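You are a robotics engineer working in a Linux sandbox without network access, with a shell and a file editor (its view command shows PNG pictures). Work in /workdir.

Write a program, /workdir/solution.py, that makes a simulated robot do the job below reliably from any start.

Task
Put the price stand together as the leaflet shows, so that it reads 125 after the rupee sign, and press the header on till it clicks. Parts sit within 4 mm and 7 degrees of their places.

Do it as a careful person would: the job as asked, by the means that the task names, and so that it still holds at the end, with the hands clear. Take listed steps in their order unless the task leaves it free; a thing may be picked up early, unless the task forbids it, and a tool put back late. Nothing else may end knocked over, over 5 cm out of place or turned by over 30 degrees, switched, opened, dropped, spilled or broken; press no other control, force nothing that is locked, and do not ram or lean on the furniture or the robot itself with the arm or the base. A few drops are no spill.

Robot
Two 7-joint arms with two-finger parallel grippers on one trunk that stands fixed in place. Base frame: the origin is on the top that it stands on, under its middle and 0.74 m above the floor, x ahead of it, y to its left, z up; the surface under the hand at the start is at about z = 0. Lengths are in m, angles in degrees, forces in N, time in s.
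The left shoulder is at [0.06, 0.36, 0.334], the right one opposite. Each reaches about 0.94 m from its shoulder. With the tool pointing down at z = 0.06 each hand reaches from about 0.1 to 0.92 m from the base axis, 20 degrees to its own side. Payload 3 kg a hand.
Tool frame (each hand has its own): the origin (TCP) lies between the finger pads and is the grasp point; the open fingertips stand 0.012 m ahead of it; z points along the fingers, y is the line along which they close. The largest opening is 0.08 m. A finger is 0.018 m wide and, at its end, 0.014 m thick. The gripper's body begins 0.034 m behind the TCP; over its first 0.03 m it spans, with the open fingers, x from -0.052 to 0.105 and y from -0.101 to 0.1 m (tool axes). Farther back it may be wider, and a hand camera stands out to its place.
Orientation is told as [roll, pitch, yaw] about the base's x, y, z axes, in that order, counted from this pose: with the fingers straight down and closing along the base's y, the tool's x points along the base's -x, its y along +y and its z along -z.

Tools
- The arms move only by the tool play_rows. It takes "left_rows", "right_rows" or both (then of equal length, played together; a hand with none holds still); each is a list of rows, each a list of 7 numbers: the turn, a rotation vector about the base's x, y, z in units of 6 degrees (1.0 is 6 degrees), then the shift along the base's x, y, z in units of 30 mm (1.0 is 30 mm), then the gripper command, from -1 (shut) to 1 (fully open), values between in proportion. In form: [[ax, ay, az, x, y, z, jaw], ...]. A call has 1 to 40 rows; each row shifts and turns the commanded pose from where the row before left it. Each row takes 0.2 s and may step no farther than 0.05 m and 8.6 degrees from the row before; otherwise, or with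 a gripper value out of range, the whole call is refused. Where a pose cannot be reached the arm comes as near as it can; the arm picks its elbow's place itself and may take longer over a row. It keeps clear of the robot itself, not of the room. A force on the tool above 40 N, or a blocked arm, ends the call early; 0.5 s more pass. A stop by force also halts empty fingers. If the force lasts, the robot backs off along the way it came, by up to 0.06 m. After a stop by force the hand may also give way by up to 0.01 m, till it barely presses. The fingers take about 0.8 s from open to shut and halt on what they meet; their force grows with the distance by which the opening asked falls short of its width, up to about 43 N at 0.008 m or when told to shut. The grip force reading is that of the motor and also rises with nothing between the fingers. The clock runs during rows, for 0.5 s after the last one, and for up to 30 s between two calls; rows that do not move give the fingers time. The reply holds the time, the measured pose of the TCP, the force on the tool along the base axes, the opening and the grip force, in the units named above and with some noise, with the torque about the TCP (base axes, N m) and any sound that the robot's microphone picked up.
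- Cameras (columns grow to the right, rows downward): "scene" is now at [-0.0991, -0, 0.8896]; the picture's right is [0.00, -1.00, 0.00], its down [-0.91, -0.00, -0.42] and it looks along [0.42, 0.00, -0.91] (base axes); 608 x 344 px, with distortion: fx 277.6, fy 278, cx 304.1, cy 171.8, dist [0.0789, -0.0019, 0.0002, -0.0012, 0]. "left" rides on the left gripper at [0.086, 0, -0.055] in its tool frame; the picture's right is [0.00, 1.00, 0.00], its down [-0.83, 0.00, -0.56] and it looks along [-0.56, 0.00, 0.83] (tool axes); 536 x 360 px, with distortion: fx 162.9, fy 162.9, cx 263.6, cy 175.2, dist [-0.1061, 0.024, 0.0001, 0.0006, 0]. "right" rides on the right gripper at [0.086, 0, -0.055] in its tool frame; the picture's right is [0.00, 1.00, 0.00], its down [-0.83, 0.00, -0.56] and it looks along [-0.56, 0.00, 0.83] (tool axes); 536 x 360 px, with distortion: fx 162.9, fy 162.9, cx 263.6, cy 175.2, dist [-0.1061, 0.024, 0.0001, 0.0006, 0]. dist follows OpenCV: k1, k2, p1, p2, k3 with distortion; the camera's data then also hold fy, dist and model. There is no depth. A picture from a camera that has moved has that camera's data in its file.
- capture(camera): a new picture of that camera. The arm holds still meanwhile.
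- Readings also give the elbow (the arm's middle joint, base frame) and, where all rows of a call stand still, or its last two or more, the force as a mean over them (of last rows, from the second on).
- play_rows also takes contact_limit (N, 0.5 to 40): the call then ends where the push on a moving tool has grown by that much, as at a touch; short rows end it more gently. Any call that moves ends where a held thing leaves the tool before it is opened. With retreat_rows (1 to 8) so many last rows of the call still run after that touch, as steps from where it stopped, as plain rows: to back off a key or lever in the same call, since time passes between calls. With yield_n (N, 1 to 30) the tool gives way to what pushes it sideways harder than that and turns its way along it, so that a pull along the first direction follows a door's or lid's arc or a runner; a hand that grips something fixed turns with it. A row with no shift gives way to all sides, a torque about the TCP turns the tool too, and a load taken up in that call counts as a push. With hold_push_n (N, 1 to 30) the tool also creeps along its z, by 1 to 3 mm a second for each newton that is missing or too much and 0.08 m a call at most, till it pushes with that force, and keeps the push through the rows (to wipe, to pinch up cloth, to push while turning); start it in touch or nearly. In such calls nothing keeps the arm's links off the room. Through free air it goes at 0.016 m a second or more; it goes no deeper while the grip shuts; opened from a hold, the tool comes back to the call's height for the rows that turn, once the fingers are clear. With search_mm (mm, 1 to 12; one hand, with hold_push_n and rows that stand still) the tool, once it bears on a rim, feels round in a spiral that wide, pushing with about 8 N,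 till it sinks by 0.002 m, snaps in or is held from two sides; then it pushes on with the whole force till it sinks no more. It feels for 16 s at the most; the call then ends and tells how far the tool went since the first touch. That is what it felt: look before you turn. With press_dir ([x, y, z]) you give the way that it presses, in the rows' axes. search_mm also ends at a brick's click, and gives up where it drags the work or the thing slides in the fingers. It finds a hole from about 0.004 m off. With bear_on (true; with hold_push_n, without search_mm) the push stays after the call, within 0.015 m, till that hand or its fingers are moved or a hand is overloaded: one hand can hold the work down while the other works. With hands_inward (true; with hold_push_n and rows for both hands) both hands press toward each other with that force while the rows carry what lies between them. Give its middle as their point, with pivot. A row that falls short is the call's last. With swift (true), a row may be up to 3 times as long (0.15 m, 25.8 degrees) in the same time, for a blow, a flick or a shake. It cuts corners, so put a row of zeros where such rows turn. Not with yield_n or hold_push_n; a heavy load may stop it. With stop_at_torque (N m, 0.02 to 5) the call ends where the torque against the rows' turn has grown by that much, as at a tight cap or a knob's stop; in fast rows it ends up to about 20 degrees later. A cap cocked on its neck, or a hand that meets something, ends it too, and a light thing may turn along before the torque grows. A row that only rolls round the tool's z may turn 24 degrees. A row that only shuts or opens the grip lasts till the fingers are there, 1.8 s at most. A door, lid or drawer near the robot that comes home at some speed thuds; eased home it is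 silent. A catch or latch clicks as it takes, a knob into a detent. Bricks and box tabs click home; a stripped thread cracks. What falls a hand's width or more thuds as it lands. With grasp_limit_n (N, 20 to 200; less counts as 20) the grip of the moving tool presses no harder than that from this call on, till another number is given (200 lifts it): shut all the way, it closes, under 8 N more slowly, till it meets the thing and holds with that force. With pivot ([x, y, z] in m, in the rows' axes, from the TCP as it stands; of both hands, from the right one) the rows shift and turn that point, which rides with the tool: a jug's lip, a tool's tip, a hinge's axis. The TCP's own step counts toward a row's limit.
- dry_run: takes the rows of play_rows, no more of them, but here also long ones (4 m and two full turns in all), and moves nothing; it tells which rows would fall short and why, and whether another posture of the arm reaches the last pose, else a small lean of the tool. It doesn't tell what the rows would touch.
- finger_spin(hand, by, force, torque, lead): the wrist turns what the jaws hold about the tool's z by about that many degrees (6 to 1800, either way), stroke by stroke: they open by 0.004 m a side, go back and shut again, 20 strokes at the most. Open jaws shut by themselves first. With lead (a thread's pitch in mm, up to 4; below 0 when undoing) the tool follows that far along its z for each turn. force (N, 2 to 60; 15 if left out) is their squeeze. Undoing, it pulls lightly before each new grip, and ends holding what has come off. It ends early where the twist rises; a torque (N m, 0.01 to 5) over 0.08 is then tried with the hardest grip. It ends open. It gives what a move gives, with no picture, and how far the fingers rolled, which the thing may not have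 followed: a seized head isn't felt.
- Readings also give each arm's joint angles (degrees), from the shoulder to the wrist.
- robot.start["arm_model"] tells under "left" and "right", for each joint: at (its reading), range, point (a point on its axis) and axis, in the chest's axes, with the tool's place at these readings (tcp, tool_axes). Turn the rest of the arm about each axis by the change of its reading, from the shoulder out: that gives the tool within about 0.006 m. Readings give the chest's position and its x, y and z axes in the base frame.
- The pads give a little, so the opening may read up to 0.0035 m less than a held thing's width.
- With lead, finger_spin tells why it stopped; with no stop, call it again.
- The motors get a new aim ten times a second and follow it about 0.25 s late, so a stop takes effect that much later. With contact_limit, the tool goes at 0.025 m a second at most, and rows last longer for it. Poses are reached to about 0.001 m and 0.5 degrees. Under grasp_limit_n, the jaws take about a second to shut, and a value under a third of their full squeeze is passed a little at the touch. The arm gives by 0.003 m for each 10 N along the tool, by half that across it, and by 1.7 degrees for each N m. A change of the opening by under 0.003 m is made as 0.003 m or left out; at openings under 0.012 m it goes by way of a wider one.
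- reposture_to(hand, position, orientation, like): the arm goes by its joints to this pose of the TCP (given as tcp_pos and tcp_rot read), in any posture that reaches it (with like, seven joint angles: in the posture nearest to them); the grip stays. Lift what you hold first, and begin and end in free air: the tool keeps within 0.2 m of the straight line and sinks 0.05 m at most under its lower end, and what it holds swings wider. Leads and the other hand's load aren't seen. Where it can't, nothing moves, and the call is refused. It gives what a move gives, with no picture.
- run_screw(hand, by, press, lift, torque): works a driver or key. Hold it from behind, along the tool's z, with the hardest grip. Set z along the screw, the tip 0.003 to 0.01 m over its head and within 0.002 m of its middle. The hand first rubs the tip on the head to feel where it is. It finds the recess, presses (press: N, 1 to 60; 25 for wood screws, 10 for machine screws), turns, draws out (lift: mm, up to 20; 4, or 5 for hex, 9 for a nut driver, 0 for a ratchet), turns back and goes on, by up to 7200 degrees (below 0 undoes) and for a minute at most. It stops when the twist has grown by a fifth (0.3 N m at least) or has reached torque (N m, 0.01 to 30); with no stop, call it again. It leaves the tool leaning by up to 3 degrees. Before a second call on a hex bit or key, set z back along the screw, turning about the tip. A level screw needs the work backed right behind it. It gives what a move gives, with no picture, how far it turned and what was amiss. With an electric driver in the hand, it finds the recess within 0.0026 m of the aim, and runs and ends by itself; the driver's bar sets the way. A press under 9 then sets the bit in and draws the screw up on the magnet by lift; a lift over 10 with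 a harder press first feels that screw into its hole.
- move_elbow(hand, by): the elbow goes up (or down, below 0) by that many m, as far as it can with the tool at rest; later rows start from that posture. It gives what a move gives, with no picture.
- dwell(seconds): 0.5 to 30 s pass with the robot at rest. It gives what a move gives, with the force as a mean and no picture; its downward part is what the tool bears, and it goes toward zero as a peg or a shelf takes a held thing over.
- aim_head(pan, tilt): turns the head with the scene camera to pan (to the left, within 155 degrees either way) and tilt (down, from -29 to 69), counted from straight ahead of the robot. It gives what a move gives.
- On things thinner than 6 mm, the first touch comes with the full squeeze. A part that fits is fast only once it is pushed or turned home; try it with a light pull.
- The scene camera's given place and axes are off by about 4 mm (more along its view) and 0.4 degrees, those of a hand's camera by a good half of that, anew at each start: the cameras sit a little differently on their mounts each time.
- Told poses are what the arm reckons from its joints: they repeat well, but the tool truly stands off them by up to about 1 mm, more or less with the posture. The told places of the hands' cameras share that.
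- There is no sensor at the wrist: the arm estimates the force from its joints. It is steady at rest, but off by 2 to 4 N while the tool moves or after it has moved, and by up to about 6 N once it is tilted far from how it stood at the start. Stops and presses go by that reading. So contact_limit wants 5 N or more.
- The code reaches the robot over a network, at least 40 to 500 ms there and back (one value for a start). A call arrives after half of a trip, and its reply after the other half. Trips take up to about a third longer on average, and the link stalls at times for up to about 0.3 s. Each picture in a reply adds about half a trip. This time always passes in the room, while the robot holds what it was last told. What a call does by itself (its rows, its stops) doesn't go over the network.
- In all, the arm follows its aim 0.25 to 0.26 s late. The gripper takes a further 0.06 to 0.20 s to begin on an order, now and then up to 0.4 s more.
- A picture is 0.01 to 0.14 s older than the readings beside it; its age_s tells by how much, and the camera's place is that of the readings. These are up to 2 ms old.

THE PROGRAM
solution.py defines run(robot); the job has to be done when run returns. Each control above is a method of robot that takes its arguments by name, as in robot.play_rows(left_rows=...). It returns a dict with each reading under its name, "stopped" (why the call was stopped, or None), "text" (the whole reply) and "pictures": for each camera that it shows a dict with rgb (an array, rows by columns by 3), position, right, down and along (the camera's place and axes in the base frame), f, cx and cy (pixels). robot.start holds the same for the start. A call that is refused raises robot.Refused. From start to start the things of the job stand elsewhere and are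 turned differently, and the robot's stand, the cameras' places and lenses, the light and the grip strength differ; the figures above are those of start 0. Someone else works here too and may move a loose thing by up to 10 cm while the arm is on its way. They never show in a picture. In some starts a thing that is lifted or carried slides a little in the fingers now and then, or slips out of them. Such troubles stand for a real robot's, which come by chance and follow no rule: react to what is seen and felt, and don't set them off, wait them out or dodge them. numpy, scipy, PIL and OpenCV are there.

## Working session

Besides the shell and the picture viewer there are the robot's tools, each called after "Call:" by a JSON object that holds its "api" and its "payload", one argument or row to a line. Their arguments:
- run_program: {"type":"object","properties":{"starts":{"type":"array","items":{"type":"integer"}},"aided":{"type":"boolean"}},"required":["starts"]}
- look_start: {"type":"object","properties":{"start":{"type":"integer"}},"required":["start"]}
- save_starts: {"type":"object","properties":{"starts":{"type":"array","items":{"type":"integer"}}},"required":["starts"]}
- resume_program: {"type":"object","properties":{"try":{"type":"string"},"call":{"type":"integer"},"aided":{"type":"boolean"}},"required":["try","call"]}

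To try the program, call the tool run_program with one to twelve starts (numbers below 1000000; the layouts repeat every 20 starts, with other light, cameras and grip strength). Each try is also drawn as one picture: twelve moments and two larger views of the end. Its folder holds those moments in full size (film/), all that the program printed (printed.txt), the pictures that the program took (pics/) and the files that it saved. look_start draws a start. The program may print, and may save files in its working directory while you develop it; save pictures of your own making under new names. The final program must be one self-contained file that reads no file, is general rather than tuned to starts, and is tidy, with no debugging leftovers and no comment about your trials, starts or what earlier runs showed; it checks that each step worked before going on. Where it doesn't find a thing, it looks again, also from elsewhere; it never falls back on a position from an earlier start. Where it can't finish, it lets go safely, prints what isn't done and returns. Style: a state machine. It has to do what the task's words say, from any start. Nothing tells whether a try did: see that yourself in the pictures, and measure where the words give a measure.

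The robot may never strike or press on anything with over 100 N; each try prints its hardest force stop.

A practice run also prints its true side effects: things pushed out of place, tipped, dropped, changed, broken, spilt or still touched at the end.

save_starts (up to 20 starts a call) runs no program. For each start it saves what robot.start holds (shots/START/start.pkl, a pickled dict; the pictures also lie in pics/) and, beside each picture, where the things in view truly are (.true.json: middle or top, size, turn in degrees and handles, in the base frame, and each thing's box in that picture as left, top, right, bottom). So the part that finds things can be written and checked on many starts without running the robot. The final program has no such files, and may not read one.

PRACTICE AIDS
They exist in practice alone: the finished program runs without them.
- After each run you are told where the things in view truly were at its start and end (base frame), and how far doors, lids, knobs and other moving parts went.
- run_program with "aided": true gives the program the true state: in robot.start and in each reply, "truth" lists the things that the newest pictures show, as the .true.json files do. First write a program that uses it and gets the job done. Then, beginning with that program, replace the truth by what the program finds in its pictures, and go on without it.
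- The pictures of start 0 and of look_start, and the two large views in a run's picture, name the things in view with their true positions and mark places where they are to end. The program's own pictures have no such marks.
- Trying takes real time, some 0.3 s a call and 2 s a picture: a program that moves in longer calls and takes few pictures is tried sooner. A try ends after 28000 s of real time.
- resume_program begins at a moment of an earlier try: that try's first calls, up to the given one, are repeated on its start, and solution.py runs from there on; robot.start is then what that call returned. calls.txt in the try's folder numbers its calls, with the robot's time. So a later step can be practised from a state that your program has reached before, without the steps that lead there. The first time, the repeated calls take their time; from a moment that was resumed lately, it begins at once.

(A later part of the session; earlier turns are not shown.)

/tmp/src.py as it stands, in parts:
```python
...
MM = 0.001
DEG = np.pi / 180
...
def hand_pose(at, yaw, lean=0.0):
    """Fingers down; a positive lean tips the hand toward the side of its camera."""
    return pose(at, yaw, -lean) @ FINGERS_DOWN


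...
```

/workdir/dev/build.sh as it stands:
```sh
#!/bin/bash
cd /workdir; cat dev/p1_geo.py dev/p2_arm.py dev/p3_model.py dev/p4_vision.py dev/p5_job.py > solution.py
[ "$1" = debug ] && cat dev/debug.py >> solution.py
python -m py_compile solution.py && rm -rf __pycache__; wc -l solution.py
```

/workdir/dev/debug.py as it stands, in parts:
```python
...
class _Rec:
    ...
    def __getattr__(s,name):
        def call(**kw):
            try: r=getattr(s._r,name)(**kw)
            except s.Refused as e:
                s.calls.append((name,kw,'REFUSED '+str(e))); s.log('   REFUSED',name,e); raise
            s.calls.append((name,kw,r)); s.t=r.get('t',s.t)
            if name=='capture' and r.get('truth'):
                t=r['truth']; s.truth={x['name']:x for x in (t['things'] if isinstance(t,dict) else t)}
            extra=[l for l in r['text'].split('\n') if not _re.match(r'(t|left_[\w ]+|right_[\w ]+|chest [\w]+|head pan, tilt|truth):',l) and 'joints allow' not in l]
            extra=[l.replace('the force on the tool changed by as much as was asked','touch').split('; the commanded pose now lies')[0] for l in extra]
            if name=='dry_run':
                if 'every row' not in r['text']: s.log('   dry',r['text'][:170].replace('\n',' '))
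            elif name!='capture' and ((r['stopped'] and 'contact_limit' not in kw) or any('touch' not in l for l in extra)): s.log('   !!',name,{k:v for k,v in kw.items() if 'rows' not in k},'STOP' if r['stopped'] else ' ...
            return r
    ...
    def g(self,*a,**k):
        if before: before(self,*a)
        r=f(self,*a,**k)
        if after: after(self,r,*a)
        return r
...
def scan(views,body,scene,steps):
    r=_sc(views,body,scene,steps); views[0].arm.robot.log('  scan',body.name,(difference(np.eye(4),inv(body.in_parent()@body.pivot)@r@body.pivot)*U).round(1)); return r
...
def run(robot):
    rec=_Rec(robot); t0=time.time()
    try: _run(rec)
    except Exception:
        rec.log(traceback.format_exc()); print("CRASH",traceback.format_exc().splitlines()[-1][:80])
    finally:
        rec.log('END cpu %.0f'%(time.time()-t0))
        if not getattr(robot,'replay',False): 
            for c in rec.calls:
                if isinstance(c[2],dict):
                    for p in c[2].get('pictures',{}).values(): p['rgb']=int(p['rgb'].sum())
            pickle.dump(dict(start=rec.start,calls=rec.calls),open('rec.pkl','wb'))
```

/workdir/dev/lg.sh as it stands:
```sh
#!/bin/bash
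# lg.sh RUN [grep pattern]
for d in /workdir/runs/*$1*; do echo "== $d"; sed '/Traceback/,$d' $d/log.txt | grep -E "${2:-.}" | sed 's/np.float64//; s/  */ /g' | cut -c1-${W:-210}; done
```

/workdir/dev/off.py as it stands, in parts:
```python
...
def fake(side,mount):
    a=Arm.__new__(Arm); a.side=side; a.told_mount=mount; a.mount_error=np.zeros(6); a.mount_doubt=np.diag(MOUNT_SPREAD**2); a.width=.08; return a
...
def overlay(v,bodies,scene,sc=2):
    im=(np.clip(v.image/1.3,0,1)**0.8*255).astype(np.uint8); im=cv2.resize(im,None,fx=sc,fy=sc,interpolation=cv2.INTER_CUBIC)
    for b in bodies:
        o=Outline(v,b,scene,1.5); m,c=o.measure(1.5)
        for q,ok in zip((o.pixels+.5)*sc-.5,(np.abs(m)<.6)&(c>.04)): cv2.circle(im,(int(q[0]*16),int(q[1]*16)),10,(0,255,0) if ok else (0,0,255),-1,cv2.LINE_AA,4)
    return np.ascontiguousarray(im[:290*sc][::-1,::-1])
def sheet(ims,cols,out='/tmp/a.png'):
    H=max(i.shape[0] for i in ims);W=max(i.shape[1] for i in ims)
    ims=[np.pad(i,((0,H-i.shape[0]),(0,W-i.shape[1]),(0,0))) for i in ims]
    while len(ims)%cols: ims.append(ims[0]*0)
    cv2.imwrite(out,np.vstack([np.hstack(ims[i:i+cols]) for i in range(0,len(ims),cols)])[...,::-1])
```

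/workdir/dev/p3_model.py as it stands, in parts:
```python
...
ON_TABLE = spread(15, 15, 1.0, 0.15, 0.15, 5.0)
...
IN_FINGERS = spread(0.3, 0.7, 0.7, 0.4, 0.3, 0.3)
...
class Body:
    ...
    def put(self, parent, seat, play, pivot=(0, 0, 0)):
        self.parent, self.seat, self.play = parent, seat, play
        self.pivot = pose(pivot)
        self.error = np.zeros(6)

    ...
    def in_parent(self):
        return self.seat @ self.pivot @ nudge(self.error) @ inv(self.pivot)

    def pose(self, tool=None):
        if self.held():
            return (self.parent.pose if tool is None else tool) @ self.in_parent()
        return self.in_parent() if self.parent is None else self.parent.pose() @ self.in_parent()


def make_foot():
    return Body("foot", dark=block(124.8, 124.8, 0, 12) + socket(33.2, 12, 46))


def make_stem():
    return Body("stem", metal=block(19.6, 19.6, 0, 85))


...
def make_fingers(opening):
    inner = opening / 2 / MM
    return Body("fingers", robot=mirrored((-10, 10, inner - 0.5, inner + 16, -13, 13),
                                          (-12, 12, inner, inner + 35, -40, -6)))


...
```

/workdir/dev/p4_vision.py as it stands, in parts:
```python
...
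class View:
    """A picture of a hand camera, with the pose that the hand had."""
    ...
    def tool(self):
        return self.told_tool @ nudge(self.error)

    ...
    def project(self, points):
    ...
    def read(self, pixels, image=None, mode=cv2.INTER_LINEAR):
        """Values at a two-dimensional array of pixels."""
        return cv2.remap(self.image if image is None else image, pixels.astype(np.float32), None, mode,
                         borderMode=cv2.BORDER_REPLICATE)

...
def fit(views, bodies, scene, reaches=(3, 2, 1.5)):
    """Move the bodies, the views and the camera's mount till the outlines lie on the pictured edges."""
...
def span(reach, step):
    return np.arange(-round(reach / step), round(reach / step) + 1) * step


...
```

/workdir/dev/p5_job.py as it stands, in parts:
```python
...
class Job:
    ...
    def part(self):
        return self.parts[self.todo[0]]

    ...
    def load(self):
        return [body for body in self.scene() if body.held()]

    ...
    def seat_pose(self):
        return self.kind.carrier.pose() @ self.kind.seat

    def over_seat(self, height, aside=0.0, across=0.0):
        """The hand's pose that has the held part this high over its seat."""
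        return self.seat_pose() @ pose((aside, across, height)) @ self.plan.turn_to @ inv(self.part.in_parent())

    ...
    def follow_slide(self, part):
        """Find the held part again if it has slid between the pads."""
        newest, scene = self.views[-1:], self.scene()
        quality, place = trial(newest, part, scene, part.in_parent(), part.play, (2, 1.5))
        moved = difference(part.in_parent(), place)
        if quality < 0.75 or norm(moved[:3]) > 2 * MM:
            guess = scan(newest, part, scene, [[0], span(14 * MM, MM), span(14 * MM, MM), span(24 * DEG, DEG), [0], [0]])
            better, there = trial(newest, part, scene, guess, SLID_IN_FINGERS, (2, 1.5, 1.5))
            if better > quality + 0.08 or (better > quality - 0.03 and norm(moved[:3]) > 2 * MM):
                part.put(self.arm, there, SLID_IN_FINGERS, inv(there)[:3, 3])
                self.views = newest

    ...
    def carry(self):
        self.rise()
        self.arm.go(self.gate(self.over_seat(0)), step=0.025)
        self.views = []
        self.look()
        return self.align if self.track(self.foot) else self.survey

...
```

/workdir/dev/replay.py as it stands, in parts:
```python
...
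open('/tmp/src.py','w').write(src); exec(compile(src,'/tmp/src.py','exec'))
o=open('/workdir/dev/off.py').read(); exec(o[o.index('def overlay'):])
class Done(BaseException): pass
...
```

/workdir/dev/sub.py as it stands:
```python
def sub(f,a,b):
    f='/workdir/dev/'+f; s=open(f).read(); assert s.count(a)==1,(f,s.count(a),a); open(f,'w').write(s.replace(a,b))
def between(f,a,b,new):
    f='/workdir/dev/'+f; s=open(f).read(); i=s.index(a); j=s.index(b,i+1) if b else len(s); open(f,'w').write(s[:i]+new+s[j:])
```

```bash
cd /workdir && ls -la runs/013*/rec.pkl; ls runs/013_start41/pics | head -30; W=170 dev/lg.sh 013 'trial (stem|frame)|pushed|INSERT|plan|dry' | grep -v 'start49' | awk '/start50/{p=0} {print}' | head -120
```

```text
000_left.json
000_left.png
000_right.json
000_right.png
000_scene.json
000_scene.png
010_right.json
010_right.png
013_right.json
013_right.png
015_right.json
015_right.png
019_right.json
019_right.png
021_right.json
021_right.png
023_right.json
023_right.png
032_right.json
032_right.png
034_right.json
034_right.png
036_right.json
036_right.png
== /workdir/runs/013_start41
 13 18.8 plan right 35 (0, 'cost 0.28', 'off', 0.0, 'yaw', 90, 'lean', 0, 90, 90)
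 30 40.6 trial stem 0.71 [-0.1 0.4 72.5]
== /workdir/runs/013_start42
 13 20.6 dry right hand would fall short: row 7, 8, 9 (row 7: the arm would meet the robot's body; short by 0.004 m and 0.0 degrees; another posture of the arm reaches th
 14 20.6 dry right hand would fall short: row 16, 17, 18 (row 16: the arm would meet the other arm; short by 0.044 m and 0.0 degrees; another posture of the arm reaches t
 15 20.6 dry right hand would fall short: row 8 (row 8: the arm would meet the robot's body; short by 0.038 m and 0.0 degrees; another posture of the arm reaches the last
 16 20.6 dry right hand would fall short: row 16, 17, 18 (row 16: the arm would meet the other arm; short by 0.027 m and 0.0 degrees; another posture of the arm reaches t
 17 20.6 dry right hand would fall short: row 8, 9 (row 8: the arm would meet the robot's body; short by 0.032 m and 0.0 degrees; another posture of the arm reaches the l
 18 20.6 dry right hand would fall short: row 15, 16, 17 (row 15: the arm would meet the other arm; short by 0.003 m and 0.0 degrees; another posture of the arm reaches t
 19 20.6 dry right hand would fall short: row 7, 8, 9 (row 7: the arm would meet the robot's body; short by 0.004 m and 0.0 degrees; another posture of the arm reaches th
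 20 20.6 dry right hand would fall short: row 16, 17, 18 (row 16: the arm would meet the other arm; short by 0.044 m and 0.0 degrees; another posture of the arm reaches t
 21 20.6 dry right hand would fall short: row 8 (row 8: the arm would meet the robot's body; short by 0.038 m and 0.0 degrees; another posture of the arm reaches the last
 22 20.6 dry right hand would fall short: row 16, 17, 18 (row 16: the arm would meet the other arm; short by 0.027 m and 0.0 degrees; another posture of the arm reaches t
 23 20.6 dry right hand would fall short: row 8, 9 (row 8: the arm would meet the robot's body; short by 0.032 m and 0.0 degrees; another posture of the arm reaches the l
 24 20.6 dry right hand would fall short: row 15, 16, 17 (row 15: the arm would meet the other arm; short by 0.003 m and 0.0 degrees; another posture of the arm reaches t
 24 20.6 plan right 12 None
 25 20.6 plan right 14 (0, 'cost 0.00', 'off', 0.0, 'yaw', 90, 'lean', 0, 0, 0)
 40 43.1 plan right 20 (0, 'cost 1.38', 'off', 0.0, 'yaw', 90, 'lean', 0, 90, 90)
 59 67.6 trial stem 0.66 [-0.2 -0.1 74.2]
== /workdir/runs/013_start47
 13 20.6 plan right 35 (0, 'cost 0.40', 'off', 0.0, 'yaw', 90, 'lean', 0, 90, 0)
 29 41.0 trial stem 0.80 [-0.8 -0.3 72.9]
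 33 43.5 INSERT ['stem'] r h=38.6 F=[-0.4 2.1 2.3] w=20.0 ('mount', array([ 1.02, 0.44, -4.89, -0.21, -0.04, 0.15]))
 36 49.1 pushed 6 h=17.30 over mouth -14.50 F [-0.6 2.2 2.8]
 37 55.0 pushed 20 h=0.70 over mouth -31.10 F [2.2 1.4 1.3]
 45 62.0 plan right 9 (0, 'cost 0.38', 'off', 0.0, 'yaw', 90, 'lean', 0, 0, 0)
 59 79.5 trial frame 0.76 [ 0.1 -0.3 67.3]
 61 81.3 trial frame 0.71 [-0.3 -0.2 67.3]
 13 20.8 dry right hand would fall short: row 5 (row 5: the arm would meet the other arm; short by 0.011 m and 1.0 degrees; another posture of the arm reaches the last po
 14 20.8 dry right hand would fall short: row 5 (row 5: the arm would meet the other arm; short by 0.011 m and 1.0 degrees; another posture of the arm reaches the last po
 15 20.8 dry right hand would fall short: row 5 (row 5: the arm would meet the other arm; short by 0.022 m and 3.0 degrees; another posture of the arm reaches the last po
 16 20.8 dry right hand would fall short: row 5, 6, 9, 10, 11, 14, 15 (row 5: the arm would meet the other arm; short by 0.022 m and 3.0 degrees; another posture of the a
 17 20.8 plan right 35 (4, 'cost 1.09', 'off', 0.0, 'yaw', 90, 'lean', -8, 90, 90)
 32 46.0 trial stem 0.75 [10.3 0.2 72.7]
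 38 51.9 INSERT ['stem'] r h=39.2 F=[ 0.4 0.4 -0.4] w=20.0 ('mount', array([-3.25, -0.37, -4.19, -0.56, -0.12, -0.08]))
 45 61.1 pushed 6 h=32.25 over mouth 0.45 F [-0.2 0.7 1.2]
 51 65.8 trial stem 0.80 [10.6 -0. 72.6]
 53 67.5 INSERT ['stem'] r h=39.5 F=[ 0.9 0.4 -0.5] w=20.0 ('mount', array([-3.15, -0.47, -3.97, -0.63, -0.19, -0.04]))
 58 74.5 pushed 6 h=33.28 over mouth 1.48 F [0.2 0.4 1.1]
 64 79.0 trial stem 0.80 [10.6 -0.1 72.6]
 66 80.7 INSERT ['stem'] r h=40.0 F=[-0.6 -1. -0.6] w=20.0 ('mount', array([-3.18, -0.57, -3.97, -0.64, -0.19, -0.07]))
 69 86.0 pushed 6 h=32.08 over mouth 0.28 F [-0.7 -0.6 0.2]
 77 92.1 INSERT ['stem'] r h=39.6 F=[-1.3 -0.6 0. ] w=20.0 ('mount', array([-3.19, -0.55, -3.84, -0.69, -0.17, -0.13]))
 88 105.4 pushed 6 h=33.30 over mouth 1.50 F [ 1.2 0.7 -0.5]
 96 111.7 INSERT ['stem'] r h=39.7 F=[ 0.3 0.1 -0.5] w=20.0 ('mount', array([-3.29, -0.63, -3.9 , -0.7 , -0.13, -0.19]))
 98 115.7 pushed 6 h=31.62 over mouth -0.18 F [0.7 0.5 0.7]
106 122.1 INSERT ['stem'] r h=39.8 F=[-0.1 0. -0.2] w=20.0 ('mount', array([-3.25, -0.48, -3.8 , -0.67, -0.15, -0.2 ]))
110 127.8 pushed 6 h=33.71 over mouth 1.91 F [-0.5 1.7 0.6]
116 132.3 trial stem 0.80 [10.2 -0. 72.7]
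118 134.1 INSERT ['stem'] r h=40.4 F=[ 0.1 0.1 -0.1] w=20.0 ('mount', array([-3.28, -0.54, -3.75, -0.68, -0.15, -0.2 ]))
131 149.0 pushed 6 h=33.44 over mouth 1.64 F [-0.4 0.8 0.5]
139 155.2 INSERT ['stem'] r h=39.4 F=[-0.9 0.5 -0.4] w=20.0 ('mount', array([-3.28, -0.62, -3.77, -0.71, -0.15, -0.22]))
142 163.7 pushed 6 h=1.68 over mouth -30.12 F [ 4. 3. -0.4]
143 166.2 pushed 20 h=1.58 over mouth -30.22 F [3.1 2. 1.4]
151 174.8 plan right 6 (0, 'cost 1.04', 'off', 0.0, 'yaw', 90, 'lean', -8, 0, 0)
170 202.8 INSERT ['frame'] r h=28.4 F=[-0.4 0.9 -0.1] w=14.0 ('mount', array([-3.26, -0.23, -3.81, -0.59, -0.1 , -0.17]))
172 207.3 pushed 6 h=19.75 over mouth -0.45 F [-0.5 -0.1 1.9]
180 214.1 INSERT ['frame'] r h=28.1 F=[-0.3 -0.2 -0.3] w=14.0 ('mount', array([-3.23, -0.19, -3.88, -0.61, -0.11, -0.13]))
186 222.8 pushed 6 h=19.49 over mouth -0.71 F [ 0.7 0.2 -1.1]
192 227.4 trial frame 0.70 [ 9.5 0. 66.4]
== /workdir/runs/013_start50
 12 21.2 plan right 0 None
 13 21.2 plan right 3 (0, 'cost 1.78', 'off', -0.049, 'yaw', 90, 'lean', -8, 0, 0)
 29 46.1 plan right 0 None
 30 46.1 plan right 3 (0, 'cost 1.97', 'off', -0.049, 'yaw', 90, 'lean', -8, 0, 0)
 44 66.6 plan right 0 None
== /workdir/runs/013_start52
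 13 19.1 plan right 30 (0, 'cost 0.68', 'off', 0.0, 'yaw', 90, 'lean', 0, 90, 90)
 30 38.9 trial stem 0.68 [-0.1 0.1 73.3]
== /workdir/runs/013_start55
 13 19.1 dry right hand would fall short: row 6, 7, 8, 9 (row 6: the arm would meet the other arm; short by 0.036 m and 0.0 degrees; another posture of the arm reaches th
 14 19.1 dry right hand would fall short: row 8, 9, 11, 12, 13, 14 (row 8: the arm would meet the robot's body; short by 0.016 m and 0.0 degrees; another posture of the a
 15 19.1 dry right hand would fall short: row 8 (row 8: the arm would meet the robot's body; short by 0.023 m and 0.0 degrees; another posture of the arm reaches the last
 16 19.1 dry right hand would fall short: row 15, 16, 17, 18, 19 (row 15: the arm would meet the other arm; short by 0.03 m and 0.0 degrees; another posture of the arm re
 17 19.1 dry right hand would fall short: row 6, 7, 8, 9, 10, 11, 12 (row 6: the arm would meet the other arm; short by 0.036 m and 0.0 degrees; another posture of the ar
 18 19.1 dry right hand would fall short: row 8, 9, 10 (row 8: the arm would meet the robot's body; short by 0.016 m and 0.0 degrees; another posture of the arm reaches t
 19 19.1 dry right hand would fall short: row 8, 9, 10 (row 8: the arm would meet the robot's body; short by 0.023 m and 0.0 degrees; another posture of the arm reaches t
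 20 19.1 dry right hand would fall short: row 15, 16, 17, 18, 19 (row 15: the arm would meet the other arm; short by 0.013 m and 0.0 degrees; another posture of the arm r
 21 19.1 dry right hand would fall short: row 15, 16, 17, 18, 19 (row 15: the arm would meet the other arm; short by 0.03 m and 0.0 degrees; another posture of the arm re
 22 19.1 dry right hand would fall short: row 16, 17, 18 (row 16: the arm would meet the other arm; short by 0.039 m and 0.0 degrees; another posture of the arm reaches t
 23 19.1 dry right hand would fall short: row 15, 16, 17, 18, 19 (row 15: the arm would meet the other arm; short by 0.013 m and 0.0 degrees; another posture of the arm r
 24 19.1 dry right hand would fall short: row 16, 17, 18 (row 16: the arm would meet the other arm; short by 0.039 m and 0.0 degrees; another posture of the arm reaches t
 24 19.1 plan right 12 None
 25 19.1 plan right 13 (0, 'cost 0.00', 'off', 0.0, 'yaw', 90, 'lean', 0, 0, 0)
 41 38.7 dry right hand would fall short: row 9, 10, 11, 12, 13, 14, 15 (row 9: the arm would meet the other arm; short by 0.014 m and 0.0 degrees; another posture of the
 42 38.7 dry right hand would fall short: row 12 (row 12: the arm would meet the robot's body; short by 0.022 m and 0.0 degrees; another posture of the arm reaches the la
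 43 38.7 dry right hand would fall short: row 12 (row 12: the arm would meet the robot's body; short by 0.015 m and 0.0 degrees; another posture of the arm reaches the la
 44 38.7 dry right hand would fall short: row 9, 10, 11, 12, 13, 14, 15 (row 9: the arm would meet the other arm; short by 0.014 m and 0.0 degrees; another posture of the
 45 38.7 dry right hand would fall short: row 12 (row 12: the arm would meet the robot's body; short by 0.022 m and 0.0 degrees; another posture of the arm reaches the la
 46 38.7 dry right hand would fall short: row 12 (row 12: the arm would meet the robot's body; short by 0.015 m and 0.0 degrees; another posture of the arm reaches the la
 47 38.7 dry right hand would fall short: row 9, 10, 11, 12, 13, 14, 15 (row 9: the arm would meet the other arm; short by 0.032 m and 0.0 degrees; another posture of the
 48 38.7 dry right hand would fall short: row 10, 11, 12, 13, 14 (row 10: the arm would meet the other arm; short by 0.016 m and 0.0 degrees; another posture of the arm r
 49 38.7 dry right hand would fall short: row 12, 13, 14 (row 12: the arm would meet the other arm; short by 0.038 m and 0.0 degrees; another posture of the arm reaches t
 50 38.7 dry right hand would fall short: row 9, 10, 11, 12, 13, 14, 15 (row 9: the arm would meet the other arm; short by 0.032 m and 0.0 degrees; another posture of the
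 51 38.7 dry right hand would fall short: row 11, 12, 13 (row 11: the arm would meet the other arm; short by 0.015 m and 0.0 degrees; another posture of the arm reaches t
 52 38.7 dry right hand would fall short: row 10, 11, 12, 13, 14 (row 10: the arm would meet the other arm; short by 0.016 m and 0.0 degrees; another posture of the arm r
 53 38.7 dry right hand would fall short: row 11, 12, 13, 14, 15 (row 11: the arm would meet the other arm; short by 0.029 m and 0.0 degrees; another posture of the arm r
 54 38.7 dry right hand would fall short: row 12, 13, 14 (row 12: the arm would meet the other arm; short by 0.038 m and 0.0 degrees; another posture of the arm reaches t
 54 38.7 plan right 20 None
 55 38.7 plan right 13 (0, 'cost 0.00', 'off', 0.0, 'yaw', 90, 'lean', 0, 0, 0)
 70 55.7 plan right 28 (0, 'cost 0.38', 'off', 0.0, 'yaw', 90, 'lean', 0, 90, 90)
 88 76.8 trial stem 0.73 [-0.8 -0. 73.1]
== /workdir/runs/013_start58
 13 19.9 dry right hand would fall short: row 8 (row 8: the arm would meet the robot's body; short by 0.039 m and 0.0 degrees; another posture of the arm reaches the last
 14 19.9 dry right hand would fall short: row 15 (row 15: the arm would meet the robot's body; short by 0.041 m and 0.0 degrees; another posture of the arm reaches the la
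 15 19.9 dry right hand would fall short: row 8 (row 8: the arm would meet the robot's body; short by 0.038 m and 0.0 degrees; another posture of the arm reaches the last
 16 19.9 dry right hand would fall short: row 15 (row 15: the arm would meet the robot's body; short by 0.039 m and 0.0 degrees; another posture of the arm reaches the la
 17 19.9 dry right hand would fall short: row 8 (row 8: the arm would meet the robot's body; short by 0.035 m and 0.0 degrees; another posture of the arm reaches the last
 18 19.9 dry right hand would fall short: row 15 (row 15: the arm would meet the robot's body; short by 0.035 m and 0.0 degrees; another posture of the arm reaches the la
 19 19.9 dry right hand would fall short: row 15 (row 15: the arm would meet the robot's body; short by 0.039 m and 0.0 degrees; another posture of the arm reaches the la
 20 19.9 dry right hand would fall short: row 15 (row 15: the arm would meet the robot's body; short by 0.035 m and 0.0 degrees; another posture of the arm reaches the la
 21 19.9 dry right hand would fall short: row 15 (row 15: the arm would meet the robot's body; short by 0.041 m and 0.0 degrees; another posture of the arm reaches the la
 22 19.9 dry right hand would fall short: row 8 (row 8: the arm would meet the robot's body; short by 0.039 m and 0.0 degrees; another posture of the arm reaches the last
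 22 19.9 plan right 10 None
 23 19.9 plan right 14 (0, 'cost 0.00', 'off', 0.0, 'yaw', 90, 'lean', 0, 0, 0)
 38 39.7 plan right 15 (0, 'cost 2.00', 'off', 0.0, 'yaw', 90, 'lean', 0, 90, 90)
 52 58.5 trial stem 0.74 [-1.3 -0.1 72.6]ls: cannot access 'runs/013*/rec.pkl': No such file or directory
```

```bash
cd /workdir && cat runs/013_start50/printed.txt; ls -la runs/013_start50 runs/009_start20 runs/005_start4; cat runs/013_start41/pics/034_right.json; head -20 runs/013_start41/calls.txt; grep -n "pickle.dump" runs/009_start20/solution.py runs/013_start50/solution.py
```

```text
Not done: stem, frame, rupee, 1, 2, 5, header - no arm can reach the next part
runs/005_start4:
total 16748
drwxr-xr-x  4 agent agent     4096 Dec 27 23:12 .
drwxr-xr-x 29 agent agent     4096 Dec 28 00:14 ..
-rw-r--r--  1 agent agent     1326 Jan  1  1970 calls.txt
drwxr-xr-x  2 agent agent     4096 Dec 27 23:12 film
-rw-r--r--  1 agent agent  1394809 Jan  1  1970 film.png
drwxr-xr-x  2 agent agent     4096 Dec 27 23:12 pics
-rw-r--r--  1 agent agent     6311 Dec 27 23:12 printed.txt
-rw-r--r--  1 agent agent 15714984 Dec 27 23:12 shots.pkl
-rw-r--r--  1 agent agent     7125 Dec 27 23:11 solution.py

runs/009_start20:
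total 4644
drwxr-xr-x  4 agent agent    4096 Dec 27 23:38 .
drwxr-xr-x 29 agent agent    4096 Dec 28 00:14 ..
-rw-r--r--  1 agent agent     505 Jan  1  1970 calls.txt
drwxr-xr-x  2 agent agent    4096 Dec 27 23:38 film
-rw-r--r--  1 agent agent 1231015 Jan  1  1970 film.png
drwxr-xr-x  2 agent agent    4096 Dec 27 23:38 pics
-rw-r--r--  1 agent agent       0 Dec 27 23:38 printed.txt
-rw-r--r--  1 agent agent    9048 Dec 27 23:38 solution.py
-rw-r--r--  1 agent agent 3489304 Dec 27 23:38 survey.pkl

runs/013_start50:
total 1316
drwxr-xr-x  4 agent agent    4096 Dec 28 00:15 .
drwxr-xr-x 29 agent agent    4096 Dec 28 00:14 ..
-rw-r--r--  1 agent agent     853 Jan  1  1970 calls.txt
drwxr-xr-x  2 agent agent    4096 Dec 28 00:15 film
-rw-r--r--  1 agent agent 1254940 Jan  1  1970 film.png
-rw-r--r--  1 agent agent    2139 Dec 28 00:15 log.txt
drwxr-xr-x  2 agent agent    4096 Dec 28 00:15 pics
-rw-r--r--  1 agent agent      79 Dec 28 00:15 printed.txt
-rw-r--r--  1 agent agent   60369 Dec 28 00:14 solution.py
{"position": [0.3599, -0.0004, 0.2029], "right": [-0.7161, -0.698, -0.0003], "down": [-0.5794, 0.5942, 0.5579], "along": [-0.3893, 0.3996, -0.83], "f": 162.9, "cx": 263.6, "cy": 175.2, "fy": 162.9, "dist": [-0.1061, 0.024, 0.0001, 0.0006, 0], "model": "radial", "age_s": 0.018}1 2.4 s play_rows
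2 4.2 s play_rows
3 5.0 s reposture_to
4 7.6 s reposture_to
5 10.3 s reposture_to
6 11.9 s reposture_to
7 13.7 s play_rows
8 13.8 s capture
9 16.3 s play_rows
10 16.4 s capture
11 18.8 s play_rows
12 18.9 s capture
13 20.6 s dry_run
14 23.6 s play_rows
15 23.6 s capture
16 25.4 s play_rows
17 25.5 s capture
18 26.6 s play_rows
19 26.6 s capture
20 28.0 s play_rows
runs/009_start20/solution.py:227:    pickle.dump(dict(shots=shots,truth=robot.start.get('truth')),open('survey.pkl','wb'))
runs/013_start50/solution.py:1281:            pickle.dump(dict(start=rec.start,calls=rec.calls),open('rec.pkl','wb'))
```

```bash
cd /workdir && python - <<'E'
import json,glob
for d in sorted(glob.glob('runs/013*'))+sorted(glob.glob('shots/?'))[:4]:
    o=[]
    for c in('left','right','scene'):
        f=glob.glob(d+f'/**/*{c}.json',recursive=True); j=json.load(open(sorted(f)[0])); o.append((j['f'],j.get('fy'),j['cx'],j['cy'],j['dist'][:2]))
    print(d,o)
E
```

```text
runs/013_start41 [(162.9, 162.9, 263.6, 175.2, [-0.1061, 0.024]), (162.9, 162.9, 263.6, 175.2, [-0.1061, 0.024]), (254.9, 255.3, 304.1, 171.8, [0.0789, -0.0019])]
runs/013_start42 [(162.9, 162.9, 263.6, 175.2, [-0.1061, 0.024]), (162.9, 162.9, 263.6, 175.2, [-0.1061, 0.024]), (389.0, 389.6, 304.1, 171.8, [0.0789, -0.0019])]
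runs/013_start47 [(162.9, 162.9, 263.6, 175.2, [-0.1061, 0.024]), (162.9, 162.9, 263.6, 175.2, [-0.1061, 0.024]), (452.7, 453.3, 304.1, 171.8, [0.0789, -0.0019])]
runs/013_start49 [(162.9, 162.9, 263.6, 175.2, [-0.1061, 0.024]), (162.9, 162.9, 263.6, 175.2, [-0.1061, 0.024]), (424.9, 425.5, 304.1, 171.8, [0.0789, -0.0019])]
runs/013_start50 [(162.9, 162.9, 263.6, 175.2, [-0.1061, 0.024]), (162.9, 162.9, 263.6, 175.2, [-0.1061, 0.024]), (225.8, 226.1, 304.1, 171.8, [0.0789, -0.0019])]
runs/013_start52 [(162.9, 162.9, 263.6, 175.2, [-0.1061, 0.024]), (162.9, 162.9, 263.6, 175.2, [-0.1061, 0.024]), (401.5, 402.1, 304.1, 171.8, [0.0789, -0.0019])]
runs/013_start55 [(162.9, 162.9, 263.6, 175.2, [-0.1061, 0.024]), (162.9, 162.9, 263.6, 175.2, [-0.1061, 0.024]), (452.7, 453.3, 304.1, 171.8, [0.0789, -0.0019])]
runs/013_start58 [(162.9, 162.9, 263.6, 175.2, [-0.1061, 0.024]), (162.9, 162.9, 263.6, 175.2, [-0.1061, 0.024]), (255.0, 255.4, 304.1, 171.8, [0.0789, -0.0019])]
shots/0 [(162.9, 162.9, 263.6, 175.2, [-0.1061, 0.024]), (162.9, 162.9, 263.6, 175.2, [-0.1061, 0.024]), (277.6, 278.0, 304.1, 171.8, [0.0789, -0.0019])]
shots/1 [(162.9, 162.9, 263.6, 175.2, [-0.1061, 0.024]), (162.9, 162.9, 263.6, 175.2, [-0.1061, 0.024]), (451.5, 452.2, 304.1, 171.8, [0.0789, -0.0019])]
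shots/2 [(162.9, 162.9, 263.6, 175.2, [-0.1061, 0.024]), (162.9, 162.9, 263.6, 175.2, [-0.1061, 0.024]), (452.7, 453.3, 304.1, 171.8, [0.0789, -0.0019])]
shots/3 [(162.9, 162.9, 263.6, 175.2, [-0.1061, 0.024]), (162.9, 162.9, 263.6, 175.2, [-0.1061, 0.024]), (452.7, 453.3, 304.1, 171.8, [0.0789, -0.0019])]
```

```bash
cd /workdir && sed -i "s/if not getattr(robot,'replay',False): /if type(robot).__name__!='Fake':/" dev/debug.py && ls runs/013_start49/pics/*.png | xargs -n1 basename | head -14 | tr '\n' ' ' && cat > /tmp/t.py <<'E'
exec(open('/workdir/dev/off.py').read()); import json,os
d='/workdir/runs/013_start49/pics/'
names=sorted(glob.glob(d+'*_right.png'))
def pic(n):
    j=json.load(open(n[:-3]+'json')); j['rgb']=cv2.imread(n)[...,::-1].copy(); return j
mount=np.eye(4); mount[:3,:3]=np.array([[0,1,0],[-.8305,0,-.557],[-.557,0,.8305]]).T; mount[:3,3]=(.086,0,-.055)
arm=fake('right',mount); arm.width=.02
arm.mount_error=np.array([-3.25,-0.37,-4.19,-0.56,-0.12,-0.08])/np.array([1e3]*3+[57.3]*3); arm.mount_doubt*=0.05
V=[View(arm,pic(n)) for n in names[7:11]]; arm.pose=V[-1].told_tool
foot=make_foot(); foot.put(None,pose((.263,.1,0),21),ON_TABLE); stem=make_stem(); g=hand_pose((0,0,.073),90,-8); stem.put(arm,inv(g),IN_FINGERS,g[:3,3])
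fit(V,[foot,stem],[foot,stem]); print(foot.error*1e3,stem.error*1e3,arm.mount_error*1e3)
ims=[]
for v in V[1:]:
    o=overlay(v,[foot,stem],[foot,stem],sc=4); ims.append(o[200:900,700:1500])
    im=(np.clip(v.image/0.6,0,1)**0.8*255).astype(np.uint8); im=cv2.resize(im,None,fx=4,fy=4,interpolation=cv2.INTER_CUBIC); ims.append(im[:1160][::-1,::-1][200:900,700:1500])
sheet(ims[:2]+ims[4:],2)
E
python /tmp/t.py
```

```text
000_left.png 000_right.png 000_scene.png 010_right.png 013_right.png 015_right.png 023_right.png 026_right.png 028_right.png 040_right.png 042_right.png 044_right.png 047_right.png 056_right.png [-4.17  0.42 -1.74 -1.52 -0.95  5.19] [  0.1   -2.06   1.02  -9.44 -12.76   0.46] [ -2.92   0.86  -2.17 -10.66  -1.81  -1.46]xargs: basename: terminated by signal 13
```

View /tmp/a.png

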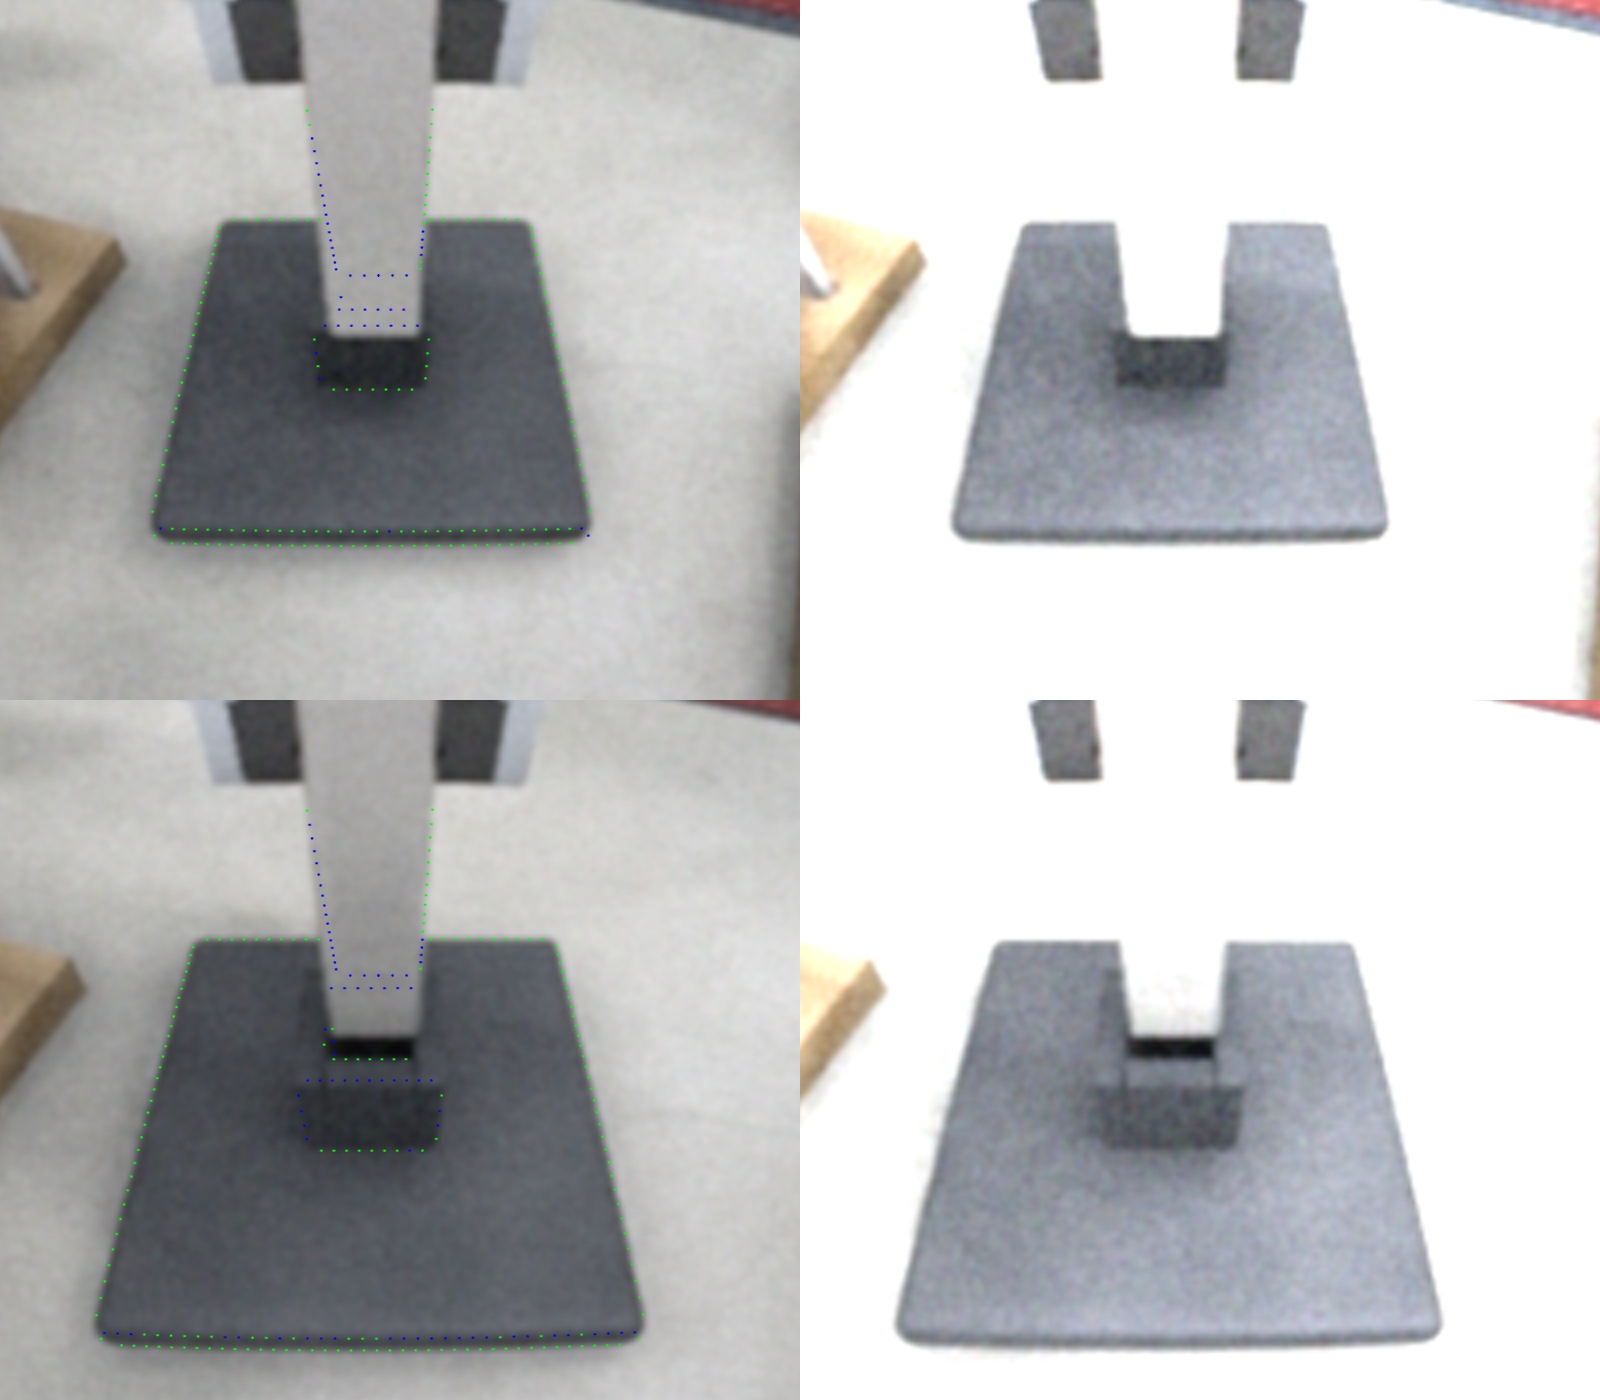

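```bash
cd /workdir && cat > /tmp/t.py <<'E'
exec(open('/workdir/dev/off.py').read()); import json,os
d='/workdir/runs/013_start49/pics/'
def pic(n):
    j=json.load(open(n[:-3]+'json')); j['rgb']=cv2.imread(n)[...,::-1].copy(); return j
mount=np.eye(4); mount[:3,:3]=np.array([[0,1,0],[-.8305,0,-.557],[-.557,0,.8305]]).T; mount[:3,3]=(.086,0,-.055)
arm=fake('right',mount); arm.mount_error=np.array([-3.25,-0.37,-4.19,-0.56,-0.12,-0.08])/np.array([1e3]*3+[57.3]*3)
ims=[]
for n,w in(('013',.08),('047',.02)):
    arm.width=w; v=View(arm,pic(d+n+'_right.png')); im=cv2.resize(cv2.imread(d+n+'_right.png')[...,::-1],None,fx=4,fy=4,interpolation=cv2.INTER_CUBIC).copy()
    for y in (0,14,25,35):
        for z in (12,0,-10,-20,-30):
            for s in(-1,1):
                q=(v.project(carry(v.tool(),[0.009,s*(w/2+y*1e-3),z*1e-3]))+.5)*4; cv2.circle(im,(int(q[0]),int(q[1])),3,(255,0,0) if y else (0,255,0),-1)
    ims.append(im[700:1200,350:1750])
sheet(ims,1)
E
python /tmp/t.py
```

```text
(no output)
```

View /tmp/a.png

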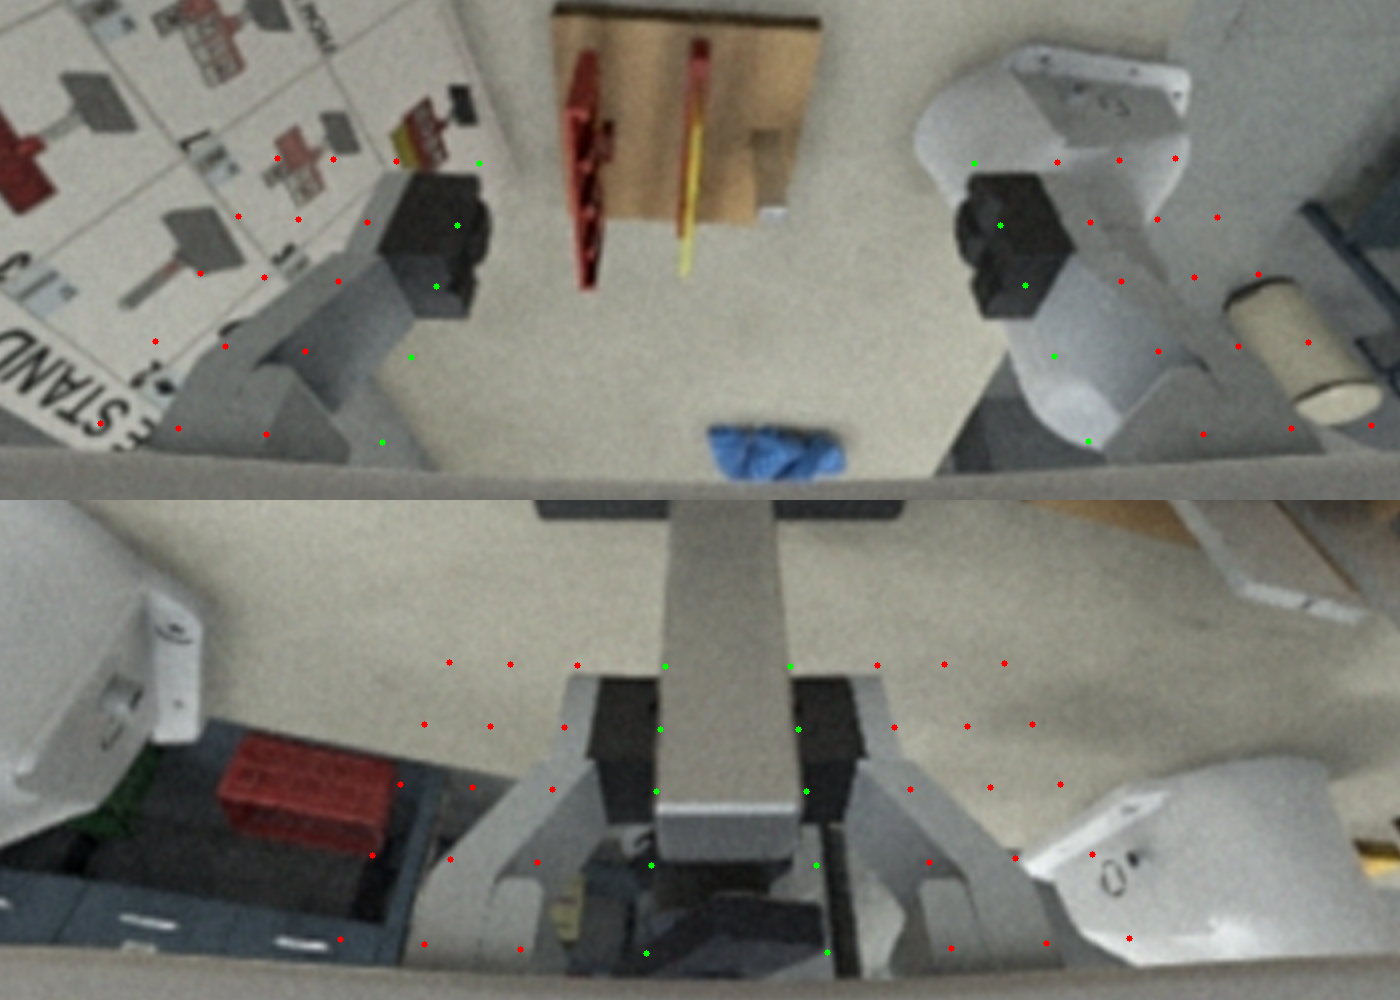

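```bash
cd /workdir && python - <<'E'
exec(open('/workdir/dev/sub.py').read())
sub('p3_model.py','''(-10, 10, inner - 0.5, inner + 16, -13, 13),
                                          (-12, 12, inner, inner + 35, -40, -6)))''','''(-10, 10, inner - 0.5, inner + 15.5, -13, 12),
                                          (-11, 11, inner, inner + 22, -40, -6),
                                          (-12, 12, inner, inner + 28, -40, -14)))''')
sub('p5_job.py','''            guess = scan(newest, part, scene, [[0], span(14 * MM, MM), span(14 * MM, MM), span(24 * DEG, DEG), [0], [0]])
''','''            shifts, turns = span(15 * MM, 1.25 * MM), span(24 * DEG, 1.2 * DEG)
            guess = scan(newest, part, scene, [[0], shifts, shifts, turns, [0], [0]])
''')
sub('p5_job.py','''        return self.seat_pose() @ pose((aside, across, height)) @ self.plan.turn_to @ inv(self.part.in_parent())''','''        return self.seat_pose() @ self.plan.turn_to @ pose((aside, across, height)) @ inv(self.part.in_parent())''')
sub('debug.py',"r['text'][:170].replace('\\n',' '))","_re.sub(r'; another.*|.*fall short: row [\\d, ]*','',r['text'].replace('\\n',' '))[:90])")
E
dev/build.sh debug
```

```text
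1283 solution.py
```

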